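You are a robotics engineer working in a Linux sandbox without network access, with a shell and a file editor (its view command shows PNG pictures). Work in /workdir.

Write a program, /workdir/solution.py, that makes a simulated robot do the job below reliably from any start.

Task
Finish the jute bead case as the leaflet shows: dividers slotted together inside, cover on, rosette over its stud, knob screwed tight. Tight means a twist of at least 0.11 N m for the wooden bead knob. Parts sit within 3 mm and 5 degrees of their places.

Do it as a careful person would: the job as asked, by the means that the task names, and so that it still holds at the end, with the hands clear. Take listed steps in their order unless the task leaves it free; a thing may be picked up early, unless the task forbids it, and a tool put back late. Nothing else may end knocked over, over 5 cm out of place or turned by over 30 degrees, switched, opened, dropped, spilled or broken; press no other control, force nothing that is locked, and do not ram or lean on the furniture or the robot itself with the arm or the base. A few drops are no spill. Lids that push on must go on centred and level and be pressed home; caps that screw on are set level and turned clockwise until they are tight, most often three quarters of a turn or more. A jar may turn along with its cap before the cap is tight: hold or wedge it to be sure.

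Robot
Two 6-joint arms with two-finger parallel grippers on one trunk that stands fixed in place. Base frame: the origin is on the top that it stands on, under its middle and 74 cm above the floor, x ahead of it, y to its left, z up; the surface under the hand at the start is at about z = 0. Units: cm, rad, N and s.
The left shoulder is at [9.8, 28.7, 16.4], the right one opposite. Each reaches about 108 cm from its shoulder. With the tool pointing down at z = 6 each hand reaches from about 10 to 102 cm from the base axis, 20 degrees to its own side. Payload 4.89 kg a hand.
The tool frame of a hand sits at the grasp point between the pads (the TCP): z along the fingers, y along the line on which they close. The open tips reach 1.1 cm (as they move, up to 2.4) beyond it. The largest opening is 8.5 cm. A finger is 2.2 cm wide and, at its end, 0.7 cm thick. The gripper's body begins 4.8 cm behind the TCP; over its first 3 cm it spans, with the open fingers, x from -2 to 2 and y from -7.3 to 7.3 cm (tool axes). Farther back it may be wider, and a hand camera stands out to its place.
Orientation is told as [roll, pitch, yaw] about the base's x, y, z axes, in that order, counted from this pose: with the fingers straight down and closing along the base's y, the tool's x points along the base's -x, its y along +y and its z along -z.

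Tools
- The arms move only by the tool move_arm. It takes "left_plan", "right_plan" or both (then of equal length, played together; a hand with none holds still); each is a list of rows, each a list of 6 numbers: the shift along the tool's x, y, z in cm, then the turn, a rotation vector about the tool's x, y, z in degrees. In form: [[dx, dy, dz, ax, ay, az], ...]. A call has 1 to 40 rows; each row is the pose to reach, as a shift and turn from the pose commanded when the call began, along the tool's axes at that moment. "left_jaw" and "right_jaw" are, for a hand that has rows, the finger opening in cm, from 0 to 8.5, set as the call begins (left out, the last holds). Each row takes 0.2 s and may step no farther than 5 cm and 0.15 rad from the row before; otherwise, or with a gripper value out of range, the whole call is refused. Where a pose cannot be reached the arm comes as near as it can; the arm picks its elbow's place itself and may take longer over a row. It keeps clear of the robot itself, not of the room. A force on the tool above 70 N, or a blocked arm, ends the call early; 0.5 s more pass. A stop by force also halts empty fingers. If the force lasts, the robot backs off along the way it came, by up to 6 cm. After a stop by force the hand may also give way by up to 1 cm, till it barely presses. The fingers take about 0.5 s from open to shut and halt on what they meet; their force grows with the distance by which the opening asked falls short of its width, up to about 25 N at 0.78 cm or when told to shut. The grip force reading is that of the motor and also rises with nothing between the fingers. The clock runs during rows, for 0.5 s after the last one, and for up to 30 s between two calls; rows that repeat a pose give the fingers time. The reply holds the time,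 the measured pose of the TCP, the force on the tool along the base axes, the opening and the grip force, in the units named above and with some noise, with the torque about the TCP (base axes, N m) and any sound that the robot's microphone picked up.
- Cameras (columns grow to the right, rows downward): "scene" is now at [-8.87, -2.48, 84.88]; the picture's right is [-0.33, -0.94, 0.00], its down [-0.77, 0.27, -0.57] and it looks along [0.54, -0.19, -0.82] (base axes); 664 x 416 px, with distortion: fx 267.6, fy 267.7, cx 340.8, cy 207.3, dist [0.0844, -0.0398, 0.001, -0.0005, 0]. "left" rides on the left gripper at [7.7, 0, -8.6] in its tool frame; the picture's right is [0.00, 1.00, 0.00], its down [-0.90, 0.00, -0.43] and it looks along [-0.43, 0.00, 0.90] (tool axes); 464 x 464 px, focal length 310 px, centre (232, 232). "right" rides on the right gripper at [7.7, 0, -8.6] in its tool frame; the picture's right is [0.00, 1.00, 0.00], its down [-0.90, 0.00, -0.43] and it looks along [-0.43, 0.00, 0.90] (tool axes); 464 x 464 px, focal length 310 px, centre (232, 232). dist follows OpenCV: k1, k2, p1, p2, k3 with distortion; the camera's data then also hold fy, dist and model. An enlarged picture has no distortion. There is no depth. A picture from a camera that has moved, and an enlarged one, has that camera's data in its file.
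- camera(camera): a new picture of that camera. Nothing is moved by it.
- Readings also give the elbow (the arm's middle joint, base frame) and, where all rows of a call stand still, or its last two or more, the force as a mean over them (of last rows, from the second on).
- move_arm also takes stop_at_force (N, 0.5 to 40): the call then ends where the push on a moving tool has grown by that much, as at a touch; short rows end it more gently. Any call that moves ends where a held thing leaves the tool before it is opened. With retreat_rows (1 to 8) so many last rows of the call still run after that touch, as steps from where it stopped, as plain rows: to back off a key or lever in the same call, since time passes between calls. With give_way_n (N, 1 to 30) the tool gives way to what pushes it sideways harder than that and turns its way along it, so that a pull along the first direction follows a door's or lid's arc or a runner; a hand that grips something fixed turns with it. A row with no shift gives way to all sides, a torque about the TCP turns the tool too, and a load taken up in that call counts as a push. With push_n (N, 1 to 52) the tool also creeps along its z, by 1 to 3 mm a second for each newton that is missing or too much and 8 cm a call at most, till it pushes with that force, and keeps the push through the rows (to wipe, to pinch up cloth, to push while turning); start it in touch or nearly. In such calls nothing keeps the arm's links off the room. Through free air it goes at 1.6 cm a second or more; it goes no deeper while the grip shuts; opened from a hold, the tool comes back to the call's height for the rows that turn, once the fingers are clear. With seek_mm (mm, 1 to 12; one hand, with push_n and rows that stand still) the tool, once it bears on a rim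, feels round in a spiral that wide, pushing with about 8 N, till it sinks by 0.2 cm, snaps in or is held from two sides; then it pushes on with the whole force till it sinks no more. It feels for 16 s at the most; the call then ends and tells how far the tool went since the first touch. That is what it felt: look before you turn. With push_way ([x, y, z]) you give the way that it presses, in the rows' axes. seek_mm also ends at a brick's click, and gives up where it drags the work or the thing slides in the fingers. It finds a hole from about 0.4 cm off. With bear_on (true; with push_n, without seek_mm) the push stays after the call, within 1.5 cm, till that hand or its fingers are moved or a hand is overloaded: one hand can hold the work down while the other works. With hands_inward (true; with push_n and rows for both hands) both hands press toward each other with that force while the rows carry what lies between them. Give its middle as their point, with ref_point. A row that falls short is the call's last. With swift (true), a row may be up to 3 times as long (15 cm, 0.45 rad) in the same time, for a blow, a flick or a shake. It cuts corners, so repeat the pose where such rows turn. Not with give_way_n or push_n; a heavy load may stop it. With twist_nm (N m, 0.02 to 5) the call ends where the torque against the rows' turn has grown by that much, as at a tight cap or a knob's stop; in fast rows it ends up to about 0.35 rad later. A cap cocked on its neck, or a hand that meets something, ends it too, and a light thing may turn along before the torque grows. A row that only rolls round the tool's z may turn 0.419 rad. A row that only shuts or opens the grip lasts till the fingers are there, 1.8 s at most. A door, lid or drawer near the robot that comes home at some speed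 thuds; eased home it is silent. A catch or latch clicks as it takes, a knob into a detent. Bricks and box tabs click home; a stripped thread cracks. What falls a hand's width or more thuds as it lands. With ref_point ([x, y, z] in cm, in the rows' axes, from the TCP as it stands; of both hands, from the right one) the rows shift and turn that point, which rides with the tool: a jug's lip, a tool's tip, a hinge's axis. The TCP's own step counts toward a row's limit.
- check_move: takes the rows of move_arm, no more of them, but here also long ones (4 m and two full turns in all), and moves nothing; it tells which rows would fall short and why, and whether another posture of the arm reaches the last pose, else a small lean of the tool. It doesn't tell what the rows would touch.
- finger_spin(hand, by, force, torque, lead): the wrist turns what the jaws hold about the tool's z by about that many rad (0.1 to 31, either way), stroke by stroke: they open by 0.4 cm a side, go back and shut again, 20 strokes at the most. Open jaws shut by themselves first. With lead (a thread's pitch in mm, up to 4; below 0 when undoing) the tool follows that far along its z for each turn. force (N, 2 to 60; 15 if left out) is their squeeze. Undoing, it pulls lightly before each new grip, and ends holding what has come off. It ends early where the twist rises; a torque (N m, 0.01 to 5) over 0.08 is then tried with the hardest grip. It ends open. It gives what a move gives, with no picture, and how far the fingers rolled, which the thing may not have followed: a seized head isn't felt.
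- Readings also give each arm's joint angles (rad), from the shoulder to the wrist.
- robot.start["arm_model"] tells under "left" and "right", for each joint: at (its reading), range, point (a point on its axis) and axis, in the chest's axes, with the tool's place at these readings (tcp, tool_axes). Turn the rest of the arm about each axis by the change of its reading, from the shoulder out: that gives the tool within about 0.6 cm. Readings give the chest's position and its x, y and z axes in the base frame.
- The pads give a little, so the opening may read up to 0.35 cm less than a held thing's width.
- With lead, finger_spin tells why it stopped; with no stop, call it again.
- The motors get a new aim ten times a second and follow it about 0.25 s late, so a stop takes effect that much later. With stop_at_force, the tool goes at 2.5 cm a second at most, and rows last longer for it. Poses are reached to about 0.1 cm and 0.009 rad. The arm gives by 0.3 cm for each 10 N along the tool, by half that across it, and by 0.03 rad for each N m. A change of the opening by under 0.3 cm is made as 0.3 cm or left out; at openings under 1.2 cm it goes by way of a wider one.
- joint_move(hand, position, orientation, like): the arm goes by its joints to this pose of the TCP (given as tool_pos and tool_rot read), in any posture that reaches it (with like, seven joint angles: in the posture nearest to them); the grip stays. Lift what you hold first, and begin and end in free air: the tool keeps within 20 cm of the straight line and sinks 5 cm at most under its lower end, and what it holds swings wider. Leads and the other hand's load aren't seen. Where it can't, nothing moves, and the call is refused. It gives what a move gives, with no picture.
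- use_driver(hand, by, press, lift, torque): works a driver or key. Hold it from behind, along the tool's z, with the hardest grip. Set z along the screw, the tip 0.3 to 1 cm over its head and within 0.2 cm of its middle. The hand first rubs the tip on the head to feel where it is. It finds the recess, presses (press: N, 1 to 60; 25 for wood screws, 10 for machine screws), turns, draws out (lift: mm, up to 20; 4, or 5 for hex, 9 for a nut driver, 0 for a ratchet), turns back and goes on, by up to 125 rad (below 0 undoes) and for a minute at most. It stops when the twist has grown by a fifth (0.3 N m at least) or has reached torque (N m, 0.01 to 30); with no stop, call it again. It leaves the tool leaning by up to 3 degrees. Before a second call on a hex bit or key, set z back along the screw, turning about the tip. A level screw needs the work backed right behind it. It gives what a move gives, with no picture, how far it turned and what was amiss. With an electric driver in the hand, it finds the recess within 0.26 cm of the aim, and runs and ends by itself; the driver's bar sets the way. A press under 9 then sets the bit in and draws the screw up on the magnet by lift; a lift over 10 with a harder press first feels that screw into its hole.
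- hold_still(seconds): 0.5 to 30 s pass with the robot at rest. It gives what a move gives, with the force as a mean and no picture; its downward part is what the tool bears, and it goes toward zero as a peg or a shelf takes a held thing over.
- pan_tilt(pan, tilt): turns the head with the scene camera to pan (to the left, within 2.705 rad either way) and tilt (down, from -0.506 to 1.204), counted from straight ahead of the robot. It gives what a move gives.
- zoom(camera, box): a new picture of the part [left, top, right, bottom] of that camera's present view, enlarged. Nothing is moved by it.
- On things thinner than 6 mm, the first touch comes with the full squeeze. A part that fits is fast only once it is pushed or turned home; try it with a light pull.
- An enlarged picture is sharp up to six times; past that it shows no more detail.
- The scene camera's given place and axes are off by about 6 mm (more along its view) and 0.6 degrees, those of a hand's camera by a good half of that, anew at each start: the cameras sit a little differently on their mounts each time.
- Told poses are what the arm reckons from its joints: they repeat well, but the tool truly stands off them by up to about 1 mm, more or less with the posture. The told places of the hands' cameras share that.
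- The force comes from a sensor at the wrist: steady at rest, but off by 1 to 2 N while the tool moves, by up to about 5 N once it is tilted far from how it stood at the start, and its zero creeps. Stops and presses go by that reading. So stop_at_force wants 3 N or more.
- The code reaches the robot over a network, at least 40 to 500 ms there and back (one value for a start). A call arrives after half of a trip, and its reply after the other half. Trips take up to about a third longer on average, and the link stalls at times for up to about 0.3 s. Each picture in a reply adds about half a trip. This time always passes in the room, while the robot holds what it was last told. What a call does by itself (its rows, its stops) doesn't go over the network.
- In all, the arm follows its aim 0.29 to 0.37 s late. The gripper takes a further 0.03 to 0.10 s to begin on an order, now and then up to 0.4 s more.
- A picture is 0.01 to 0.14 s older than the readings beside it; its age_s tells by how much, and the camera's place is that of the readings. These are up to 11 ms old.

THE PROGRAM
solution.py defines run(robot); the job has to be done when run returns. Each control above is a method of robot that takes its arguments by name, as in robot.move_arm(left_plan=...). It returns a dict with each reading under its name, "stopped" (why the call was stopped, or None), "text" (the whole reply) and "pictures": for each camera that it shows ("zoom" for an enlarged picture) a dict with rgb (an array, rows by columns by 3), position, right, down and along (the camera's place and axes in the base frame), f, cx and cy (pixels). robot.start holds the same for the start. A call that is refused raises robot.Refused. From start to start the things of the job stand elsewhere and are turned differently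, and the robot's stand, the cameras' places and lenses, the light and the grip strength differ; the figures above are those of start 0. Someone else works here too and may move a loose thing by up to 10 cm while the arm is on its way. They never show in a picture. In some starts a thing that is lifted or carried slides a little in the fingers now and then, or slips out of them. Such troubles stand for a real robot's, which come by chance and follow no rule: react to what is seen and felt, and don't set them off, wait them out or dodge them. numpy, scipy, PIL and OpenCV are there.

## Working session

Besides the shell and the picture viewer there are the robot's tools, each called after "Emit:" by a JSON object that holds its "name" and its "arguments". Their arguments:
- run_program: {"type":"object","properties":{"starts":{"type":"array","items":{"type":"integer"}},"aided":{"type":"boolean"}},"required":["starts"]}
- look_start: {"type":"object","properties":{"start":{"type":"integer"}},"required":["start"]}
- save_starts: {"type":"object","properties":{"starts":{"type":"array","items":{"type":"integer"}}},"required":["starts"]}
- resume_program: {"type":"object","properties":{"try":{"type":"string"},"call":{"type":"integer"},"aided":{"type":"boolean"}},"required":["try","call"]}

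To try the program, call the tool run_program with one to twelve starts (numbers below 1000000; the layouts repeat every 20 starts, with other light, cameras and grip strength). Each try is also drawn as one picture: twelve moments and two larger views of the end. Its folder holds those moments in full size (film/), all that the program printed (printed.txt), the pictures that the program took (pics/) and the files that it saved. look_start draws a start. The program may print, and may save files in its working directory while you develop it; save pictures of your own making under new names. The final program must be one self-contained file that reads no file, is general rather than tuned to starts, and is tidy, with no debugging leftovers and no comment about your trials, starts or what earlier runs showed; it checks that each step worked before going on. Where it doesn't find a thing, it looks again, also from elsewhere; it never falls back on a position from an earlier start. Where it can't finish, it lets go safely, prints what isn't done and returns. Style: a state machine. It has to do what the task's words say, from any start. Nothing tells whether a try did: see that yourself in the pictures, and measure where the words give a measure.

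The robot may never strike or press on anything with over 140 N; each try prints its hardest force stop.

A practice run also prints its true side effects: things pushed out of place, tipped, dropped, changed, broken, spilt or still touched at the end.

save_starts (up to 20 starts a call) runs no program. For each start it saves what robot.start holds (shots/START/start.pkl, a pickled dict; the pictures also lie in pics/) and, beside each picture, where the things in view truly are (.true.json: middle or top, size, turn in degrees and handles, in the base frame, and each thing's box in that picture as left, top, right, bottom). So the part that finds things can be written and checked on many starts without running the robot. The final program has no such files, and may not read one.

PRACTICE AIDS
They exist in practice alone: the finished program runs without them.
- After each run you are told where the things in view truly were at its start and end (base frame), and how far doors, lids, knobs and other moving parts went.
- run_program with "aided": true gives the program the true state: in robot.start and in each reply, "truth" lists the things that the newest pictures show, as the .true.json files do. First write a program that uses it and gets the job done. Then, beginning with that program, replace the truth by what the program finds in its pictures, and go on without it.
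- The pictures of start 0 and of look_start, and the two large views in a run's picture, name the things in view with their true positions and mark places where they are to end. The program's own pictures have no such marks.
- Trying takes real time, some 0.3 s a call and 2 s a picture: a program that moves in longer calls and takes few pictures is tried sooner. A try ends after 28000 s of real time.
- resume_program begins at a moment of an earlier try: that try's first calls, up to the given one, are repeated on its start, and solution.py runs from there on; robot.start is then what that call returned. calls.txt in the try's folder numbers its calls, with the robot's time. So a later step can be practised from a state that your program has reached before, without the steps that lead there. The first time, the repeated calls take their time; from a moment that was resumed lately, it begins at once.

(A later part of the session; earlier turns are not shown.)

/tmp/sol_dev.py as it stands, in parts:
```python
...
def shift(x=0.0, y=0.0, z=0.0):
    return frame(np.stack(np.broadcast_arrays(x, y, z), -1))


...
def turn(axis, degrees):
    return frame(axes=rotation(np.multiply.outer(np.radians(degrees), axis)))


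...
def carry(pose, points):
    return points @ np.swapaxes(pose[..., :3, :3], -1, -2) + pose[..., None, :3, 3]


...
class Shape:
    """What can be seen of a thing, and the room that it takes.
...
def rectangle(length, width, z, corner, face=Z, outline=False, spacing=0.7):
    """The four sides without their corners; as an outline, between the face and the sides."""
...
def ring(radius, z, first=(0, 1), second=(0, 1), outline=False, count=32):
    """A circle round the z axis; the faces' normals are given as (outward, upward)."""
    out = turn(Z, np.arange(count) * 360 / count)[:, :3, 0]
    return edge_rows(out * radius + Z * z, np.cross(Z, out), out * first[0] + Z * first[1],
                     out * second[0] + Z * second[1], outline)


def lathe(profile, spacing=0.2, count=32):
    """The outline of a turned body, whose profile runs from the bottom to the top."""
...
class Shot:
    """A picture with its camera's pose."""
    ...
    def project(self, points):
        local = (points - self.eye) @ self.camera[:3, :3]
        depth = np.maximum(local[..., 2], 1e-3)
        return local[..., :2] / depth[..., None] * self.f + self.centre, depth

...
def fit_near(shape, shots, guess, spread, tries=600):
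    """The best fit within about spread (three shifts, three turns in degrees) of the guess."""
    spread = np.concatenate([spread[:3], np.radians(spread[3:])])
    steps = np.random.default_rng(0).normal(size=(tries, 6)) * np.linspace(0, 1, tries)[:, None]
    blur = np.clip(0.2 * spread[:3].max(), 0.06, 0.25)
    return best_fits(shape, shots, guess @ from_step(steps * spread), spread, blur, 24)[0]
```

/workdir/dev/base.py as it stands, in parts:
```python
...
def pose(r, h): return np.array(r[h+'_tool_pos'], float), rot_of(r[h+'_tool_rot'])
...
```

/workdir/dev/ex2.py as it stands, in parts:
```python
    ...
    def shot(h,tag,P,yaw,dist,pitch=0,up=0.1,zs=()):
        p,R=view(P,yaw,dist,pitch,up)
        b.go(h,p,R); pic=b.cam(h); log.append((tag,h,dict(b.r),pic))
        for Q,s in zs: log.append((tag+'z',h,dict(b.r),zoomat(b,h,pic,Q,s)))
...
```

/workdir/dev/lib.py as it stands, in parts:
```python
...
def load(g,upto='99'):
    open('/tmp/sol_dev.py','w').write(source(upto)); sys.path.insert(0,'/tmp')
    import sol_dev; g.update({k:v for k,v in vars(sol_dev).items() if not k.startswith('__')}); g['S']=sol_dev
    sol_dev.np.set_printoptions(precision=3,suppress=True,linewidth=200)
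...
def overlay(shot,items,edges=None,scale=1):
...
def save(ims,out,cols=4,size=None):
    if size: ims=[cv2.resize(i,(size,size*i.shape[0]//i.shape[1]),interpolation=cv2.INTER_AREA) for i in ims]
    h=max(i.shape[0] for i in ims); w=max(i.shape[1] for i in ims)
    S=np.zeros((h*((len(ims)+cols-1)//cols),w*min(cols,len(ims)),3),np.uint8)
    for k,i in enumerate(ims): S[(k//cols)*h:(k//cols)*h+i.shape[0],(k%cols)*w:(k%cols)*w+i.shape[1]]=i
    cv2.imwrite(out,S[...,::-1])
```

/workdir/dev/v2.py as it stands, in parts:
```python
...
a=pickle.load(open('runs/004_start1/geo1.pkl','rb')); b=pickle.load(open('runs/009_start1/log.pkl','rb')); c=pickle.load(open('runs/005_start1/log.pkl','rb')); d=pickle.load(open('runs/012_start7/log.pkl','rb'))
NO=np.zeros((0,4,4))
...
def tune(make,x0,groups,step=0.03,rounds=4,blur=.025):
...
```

View /workdir/pics/a.png

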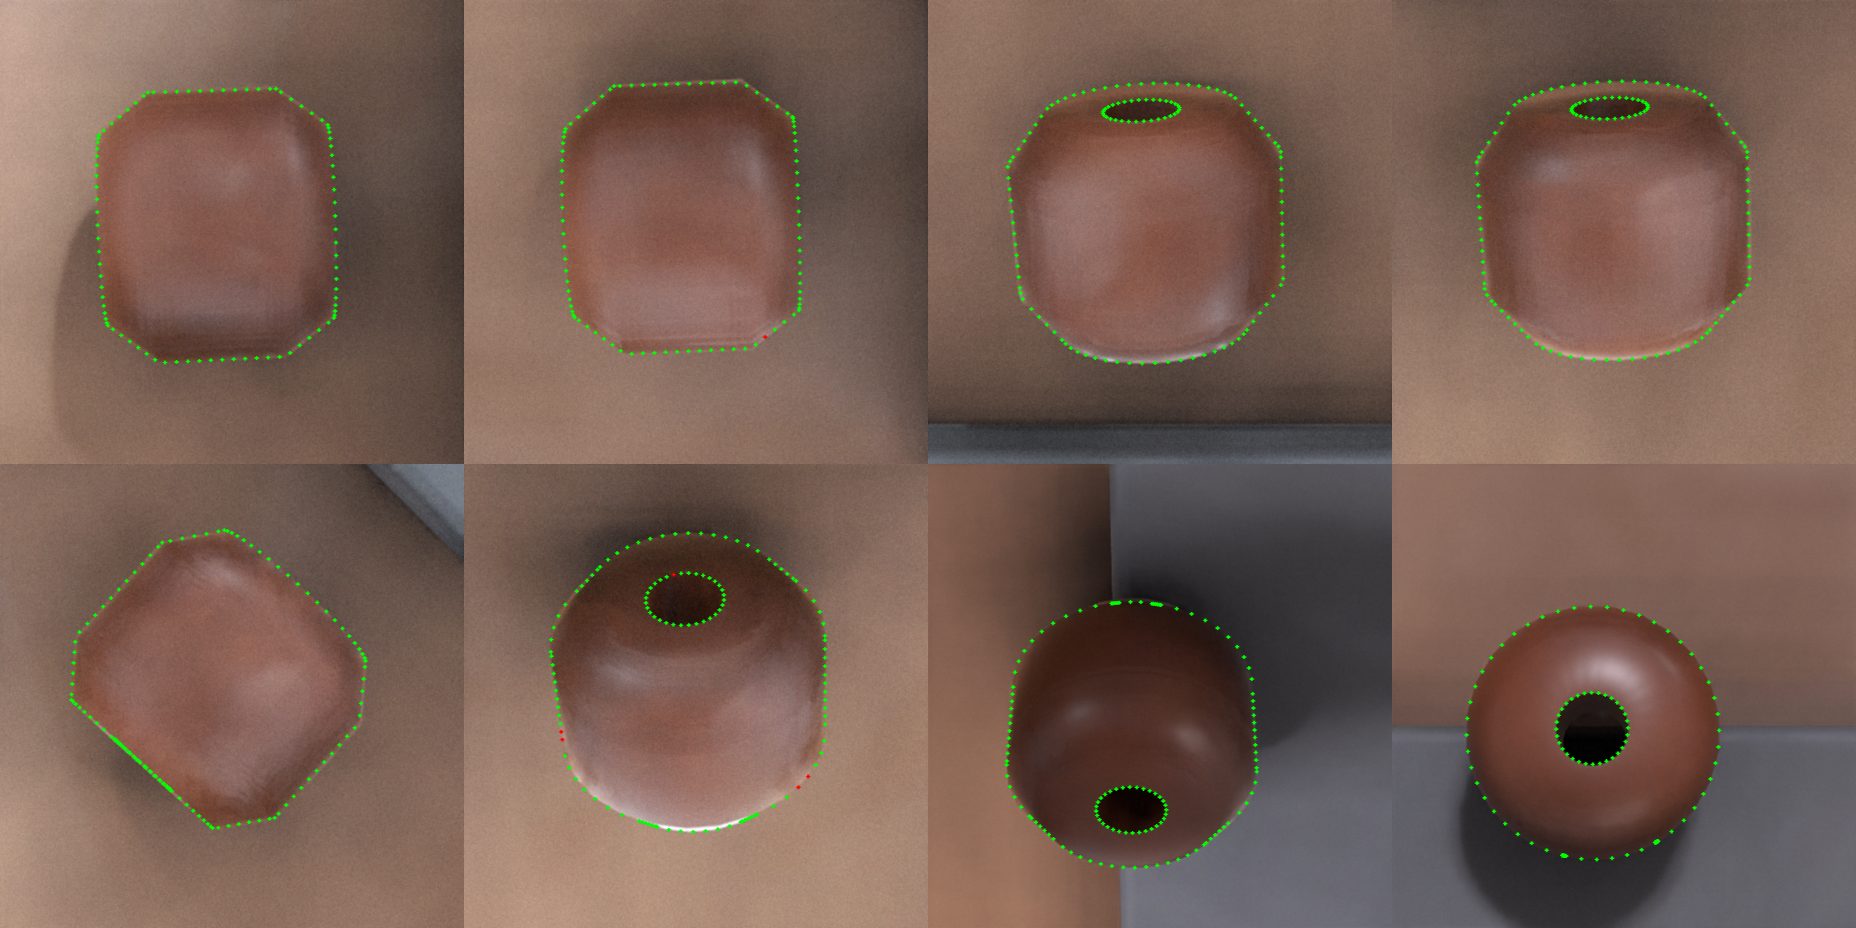

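```bash
cd /workdir && cat > dev/v3.py <<'E'
from v2 import *
m7,m1,l1=pickle.load(open('dev/mounts.pkl','rb'))
def stud(r=.3,rt=.2,zc=-.1,low=-1.1):
    return np.vstack([lathe([(r,low),(r,zc),(rt,0),(0,0)],.1,24),ring(rt,0,count=24)])
def cover(o=0.,zo=-.15,i=.35,zi=0.,zl=-.6,ol=0.,rb=1.95,zb=1.12,zs=3.25):
    st=stud(low=-2); st[:,2]+=zs
    top=rectangle(16.4-2*o,11.4-2*o,zo,.7,outline=True)
    return Shape(np.vstack([top,rectangle(16.4-2*ol,11.4-2*ol,zl,.7,-Z,True),rectangle(16.4-2*i,11.4-2*i,zi,.7),ring(rb,zb,count=24),st[::3]]),NO,.3)
shots=[Shot(a[i][3],m1) for i in range(26,35)]
f=fit_near(cover(),shots,shift(32.5,-21,2.25)@turn(Z,90),np.array([.1,.1,.1,1,1,1])); print(f.pose[:3,3],f.pose[:3,2],f.support)
x,poses=tune(cover,[0,-.15,.35,0,-.6,0,1.95,1.12,3.25],[(shots,f.pose)],step=.08,blur=.04); print(poses[0][:3,3],poses[0][:3,2])
ims=[overlay(shots[i],[(cover(*x),poses[0])]) for i in (0,1,4,7)]
def stud2(r=.3,rt=.2,zc=-.1): return Shape(stud(r,rt,zc),NO,.5)
sh=[Shot(a[i][3],m1) for i in (27,29,32,34)]
f=fit_near(stud2(),sh,shift(32.5,-21,5.5),np.array([.1,.1,.1,.5,.5,.5])); print(f.pose[:3,3],f.pose[:3,2],f.support)
x,poses=tune(stud2,[.3,.2,-.1],[(sh,f.pose)],step=.02,blur=.02); print(poses[0][:3,3],poses[0][:3,2])
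ims+=[overlay(sh[0],[(stud2(*x),poses[0])])]
def ros(r0=2.36,r1=2.42,z1=-.3,r2=2.42,z2=.05,r3=2.25,z3=.3,rr=.75,zr=.3,rh=.4,zh=.35):
    return Shape(np.vstack([lathe([(0,-.45),(r0,-.45),(r1,z1),(r2,z2),(r3,z3),(0,z3)],.2,48),ring(rr,zr,count=24),ring(rh,zh,count=16),ring(.35,-.45,(0,-1),(0,-1),count=16)]),NO,.25)
G=[]
for idx,g in (([b[13],b[12]],shift(32.5,.5,8.32)),([b[6],b[5]],None),([b[8],b[7]],None),([a[26],a[28],a[31],a[33]],shift(21.3,-26.3,1.35)@turn(Y,-22))):
    s=[Shot(l[3],m1) for l in idx]
    if g is None: g=shift(*(np.array(idx[0][2]['right_tool_pos'])-[0,0,1.9]))
    f=fit_near(ros(),s,g,np.array([.2,.2,.2,5,5,5])); print(f.pose[:3,3],f.pose[:3,2],f.support); G.append((s,f.pose))
x,poses=tune(ros,[2.36,2.42,-.3,2.42,.05,2.25,.3,.75,.3,.4,.35],G,step=.05,blur=.03); print([(p[:3,3],p[:3,2]) for p in poses])
ims+=[overlay(g[0][0],[(ros(*x),p)]) for g,p in zip(G[:3],poses)]
save(ims,'pics/a.png')
E
python3 dev/v3.py
```

```text
[ 32.516 -20.997   2.398] [-0.    -0.005  1.   ] 0.5094097315459871
dims [-0.029 -0.208  0.35   0.036 -0.779  0.     1.998  0.912  3.073] support 0.586
[ 32.517 -21.002   2.396] [-0.001 -0.004  1.   ]
[ 32.507 -21.009   5.504] [0.003 0.001 1.   ] 0.6006943146270037
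dims [ 0.297  0.2   -0.155] support 0.525
[ 32.521 -21.009   5.505] [0.045 0.004 0.999]
[32.621  0.507  8.356] [-0.026 -0.005  1.   ] 0.5325563572876205
[ 30.77  -20.937  11.916] [-0.023  0.007  1.   ] 0.4073367447625781
[32.749  0.387 10.88 ] [-0.049  0.026  0.998] 0.39097197315618615
[ 21.284 -26.313   1.338] [-0.346  0.025  0.938] 0.4940616351612623
dims [ 2.421  2.474 -0.13   2.42   0.     1.95   0.3    0.78   0.35   0.35   0.4  ] support 0.511
[(array([32.757,  0.485,  8.11 ]), array([-0.093, -0.033,  0.995])), (array([ 31.145, -20.958,  11.465]), array([-0.133,  0.031,  0.991])), (array([33.097,  0.391, 10.465]), array([-0.144,  0.017,  0.989])), (array([ 21.239, -26.323,   1.36 ]), array([-0.342,  0.039,  0.939]))]
```

View /workdir/pics/a.png

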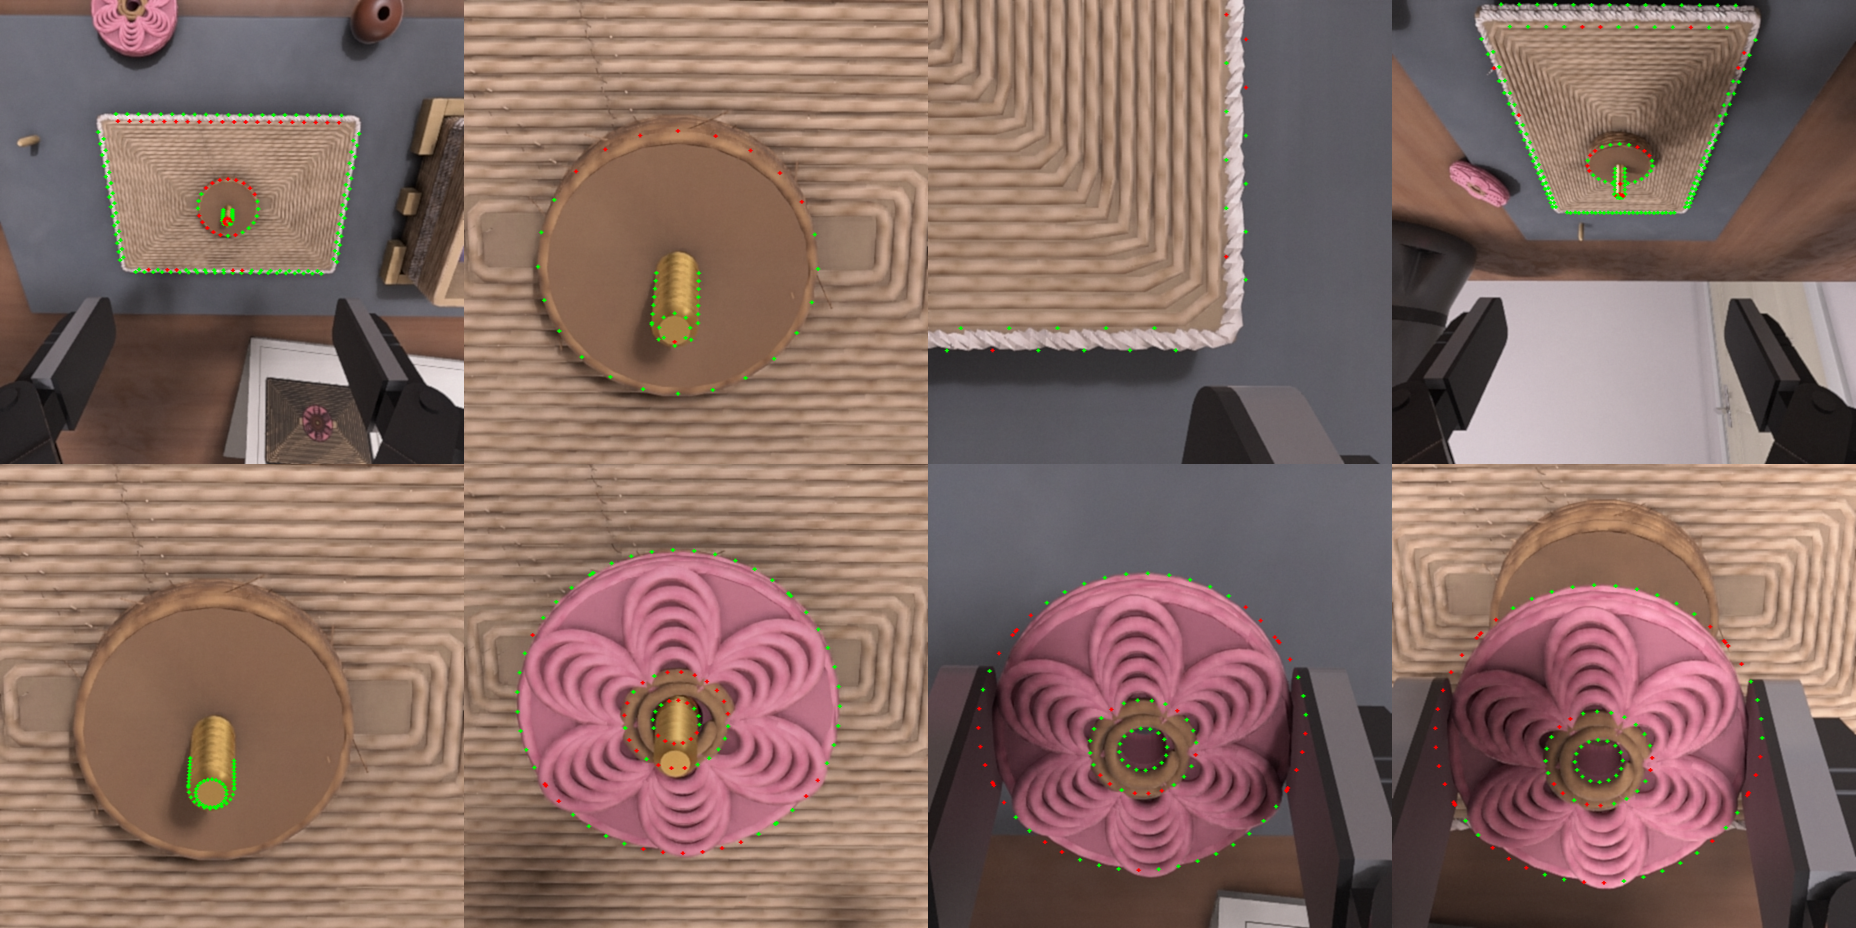

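```bash
cd /workdir && cat > dev/v4.py <<'E'
from v2 import *
import json
m7,m1,l1=pickle.load(open('dev/mounts.pkl','rb'))
def wire(im,shot,boxes,col):
    for bx in boxes:
        P=carry(bx,CUBE)
        for i in range(8):
            for j in range(i):
                if abs(CUBE[i]-CUBE[j]).sum()==2:
                    Q=P[i]+np.linspace(0,1,30)[:,None]*(P[j]-P[i]); uv,dp=shot.project(Q); uv=uv[dp>1]
                    if len(uv)>1: cv2.polylines(im,[np.int32((uv+.5)*2-.5)],False,col,1,cv2.LINE_AA)
    return im
def easel(x,y,yaw): return shift(x,y,0)@turn(Z,yaw+90)@np.array([box((-9.65,9.65),(-21,21),(0,26.5)), shift(-9.0,0,0.2)@turn(Y,27)@box((0,.01),(-21,21),(0,29.7))])
def fixtures():
    B=[box((-39,39),(-11,11),(0,.9))]
    for sx in (1,-1):
        for sy in (1,-1):
            B+=[box((sx*8.3,sx*9.3),(sy*3.3,sy*6.8),(.9,2.7)),box((sx*5.8,sx*9.3),(sy*5.8,sy*6.8),(.9,2.7))]
        B+=[box((sx*8.3,sx*9.3),(-.8,.8),(.9,2.7)),box((-.8,.8),(sx*5.8,sx*6.8),(.9,2.7))]
    for x,l in ((13.5,5),(19,5),(24.5,3.5),(30,3.5),(35.5,3.5)):
        for s in (1,-1): B.append(box((x+s*.18,x+s*.88),(-l,l),(.9,1.9)))
    B.append(box((-34.8,-34.2),(3.7,4.3),(.9,2.7)))
    B.append(box((-8.2,8.2),(-5.7,5.7),(.9,6.1)))
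    return np.array(B)
if __name__=='__main__':
    ims=[]
    for l,m,e,cs in ((d[15],m7,(59.9,6,-94),-4.5),(d[0],m7,(59.9,6,-94),-4.5),(a[28],m1,(58.9,.6,-98),.5),(c[23],l1,(58.9,.6,-98),.5),(c[11],l1,(58.9,.6,-98),.5),(c[8],l1,(58.9,.6,-98),.5)):
        s=Shot(l[3],m); im=overlay(s,[],scale=2); wire(im,s,easel(*e)[:1],(255,0,0)); wire(im,s,easel(*e)[1:],(0,255,0)); wire(im,s,shift(32.5,cs,0)@turn(Z,90)@fixtures(),(255,0,255)); ims.append(im)
    save(ims,'pics/a.png',3,660)
E
python3 dev/v4.py
```

```text
(no output)
```

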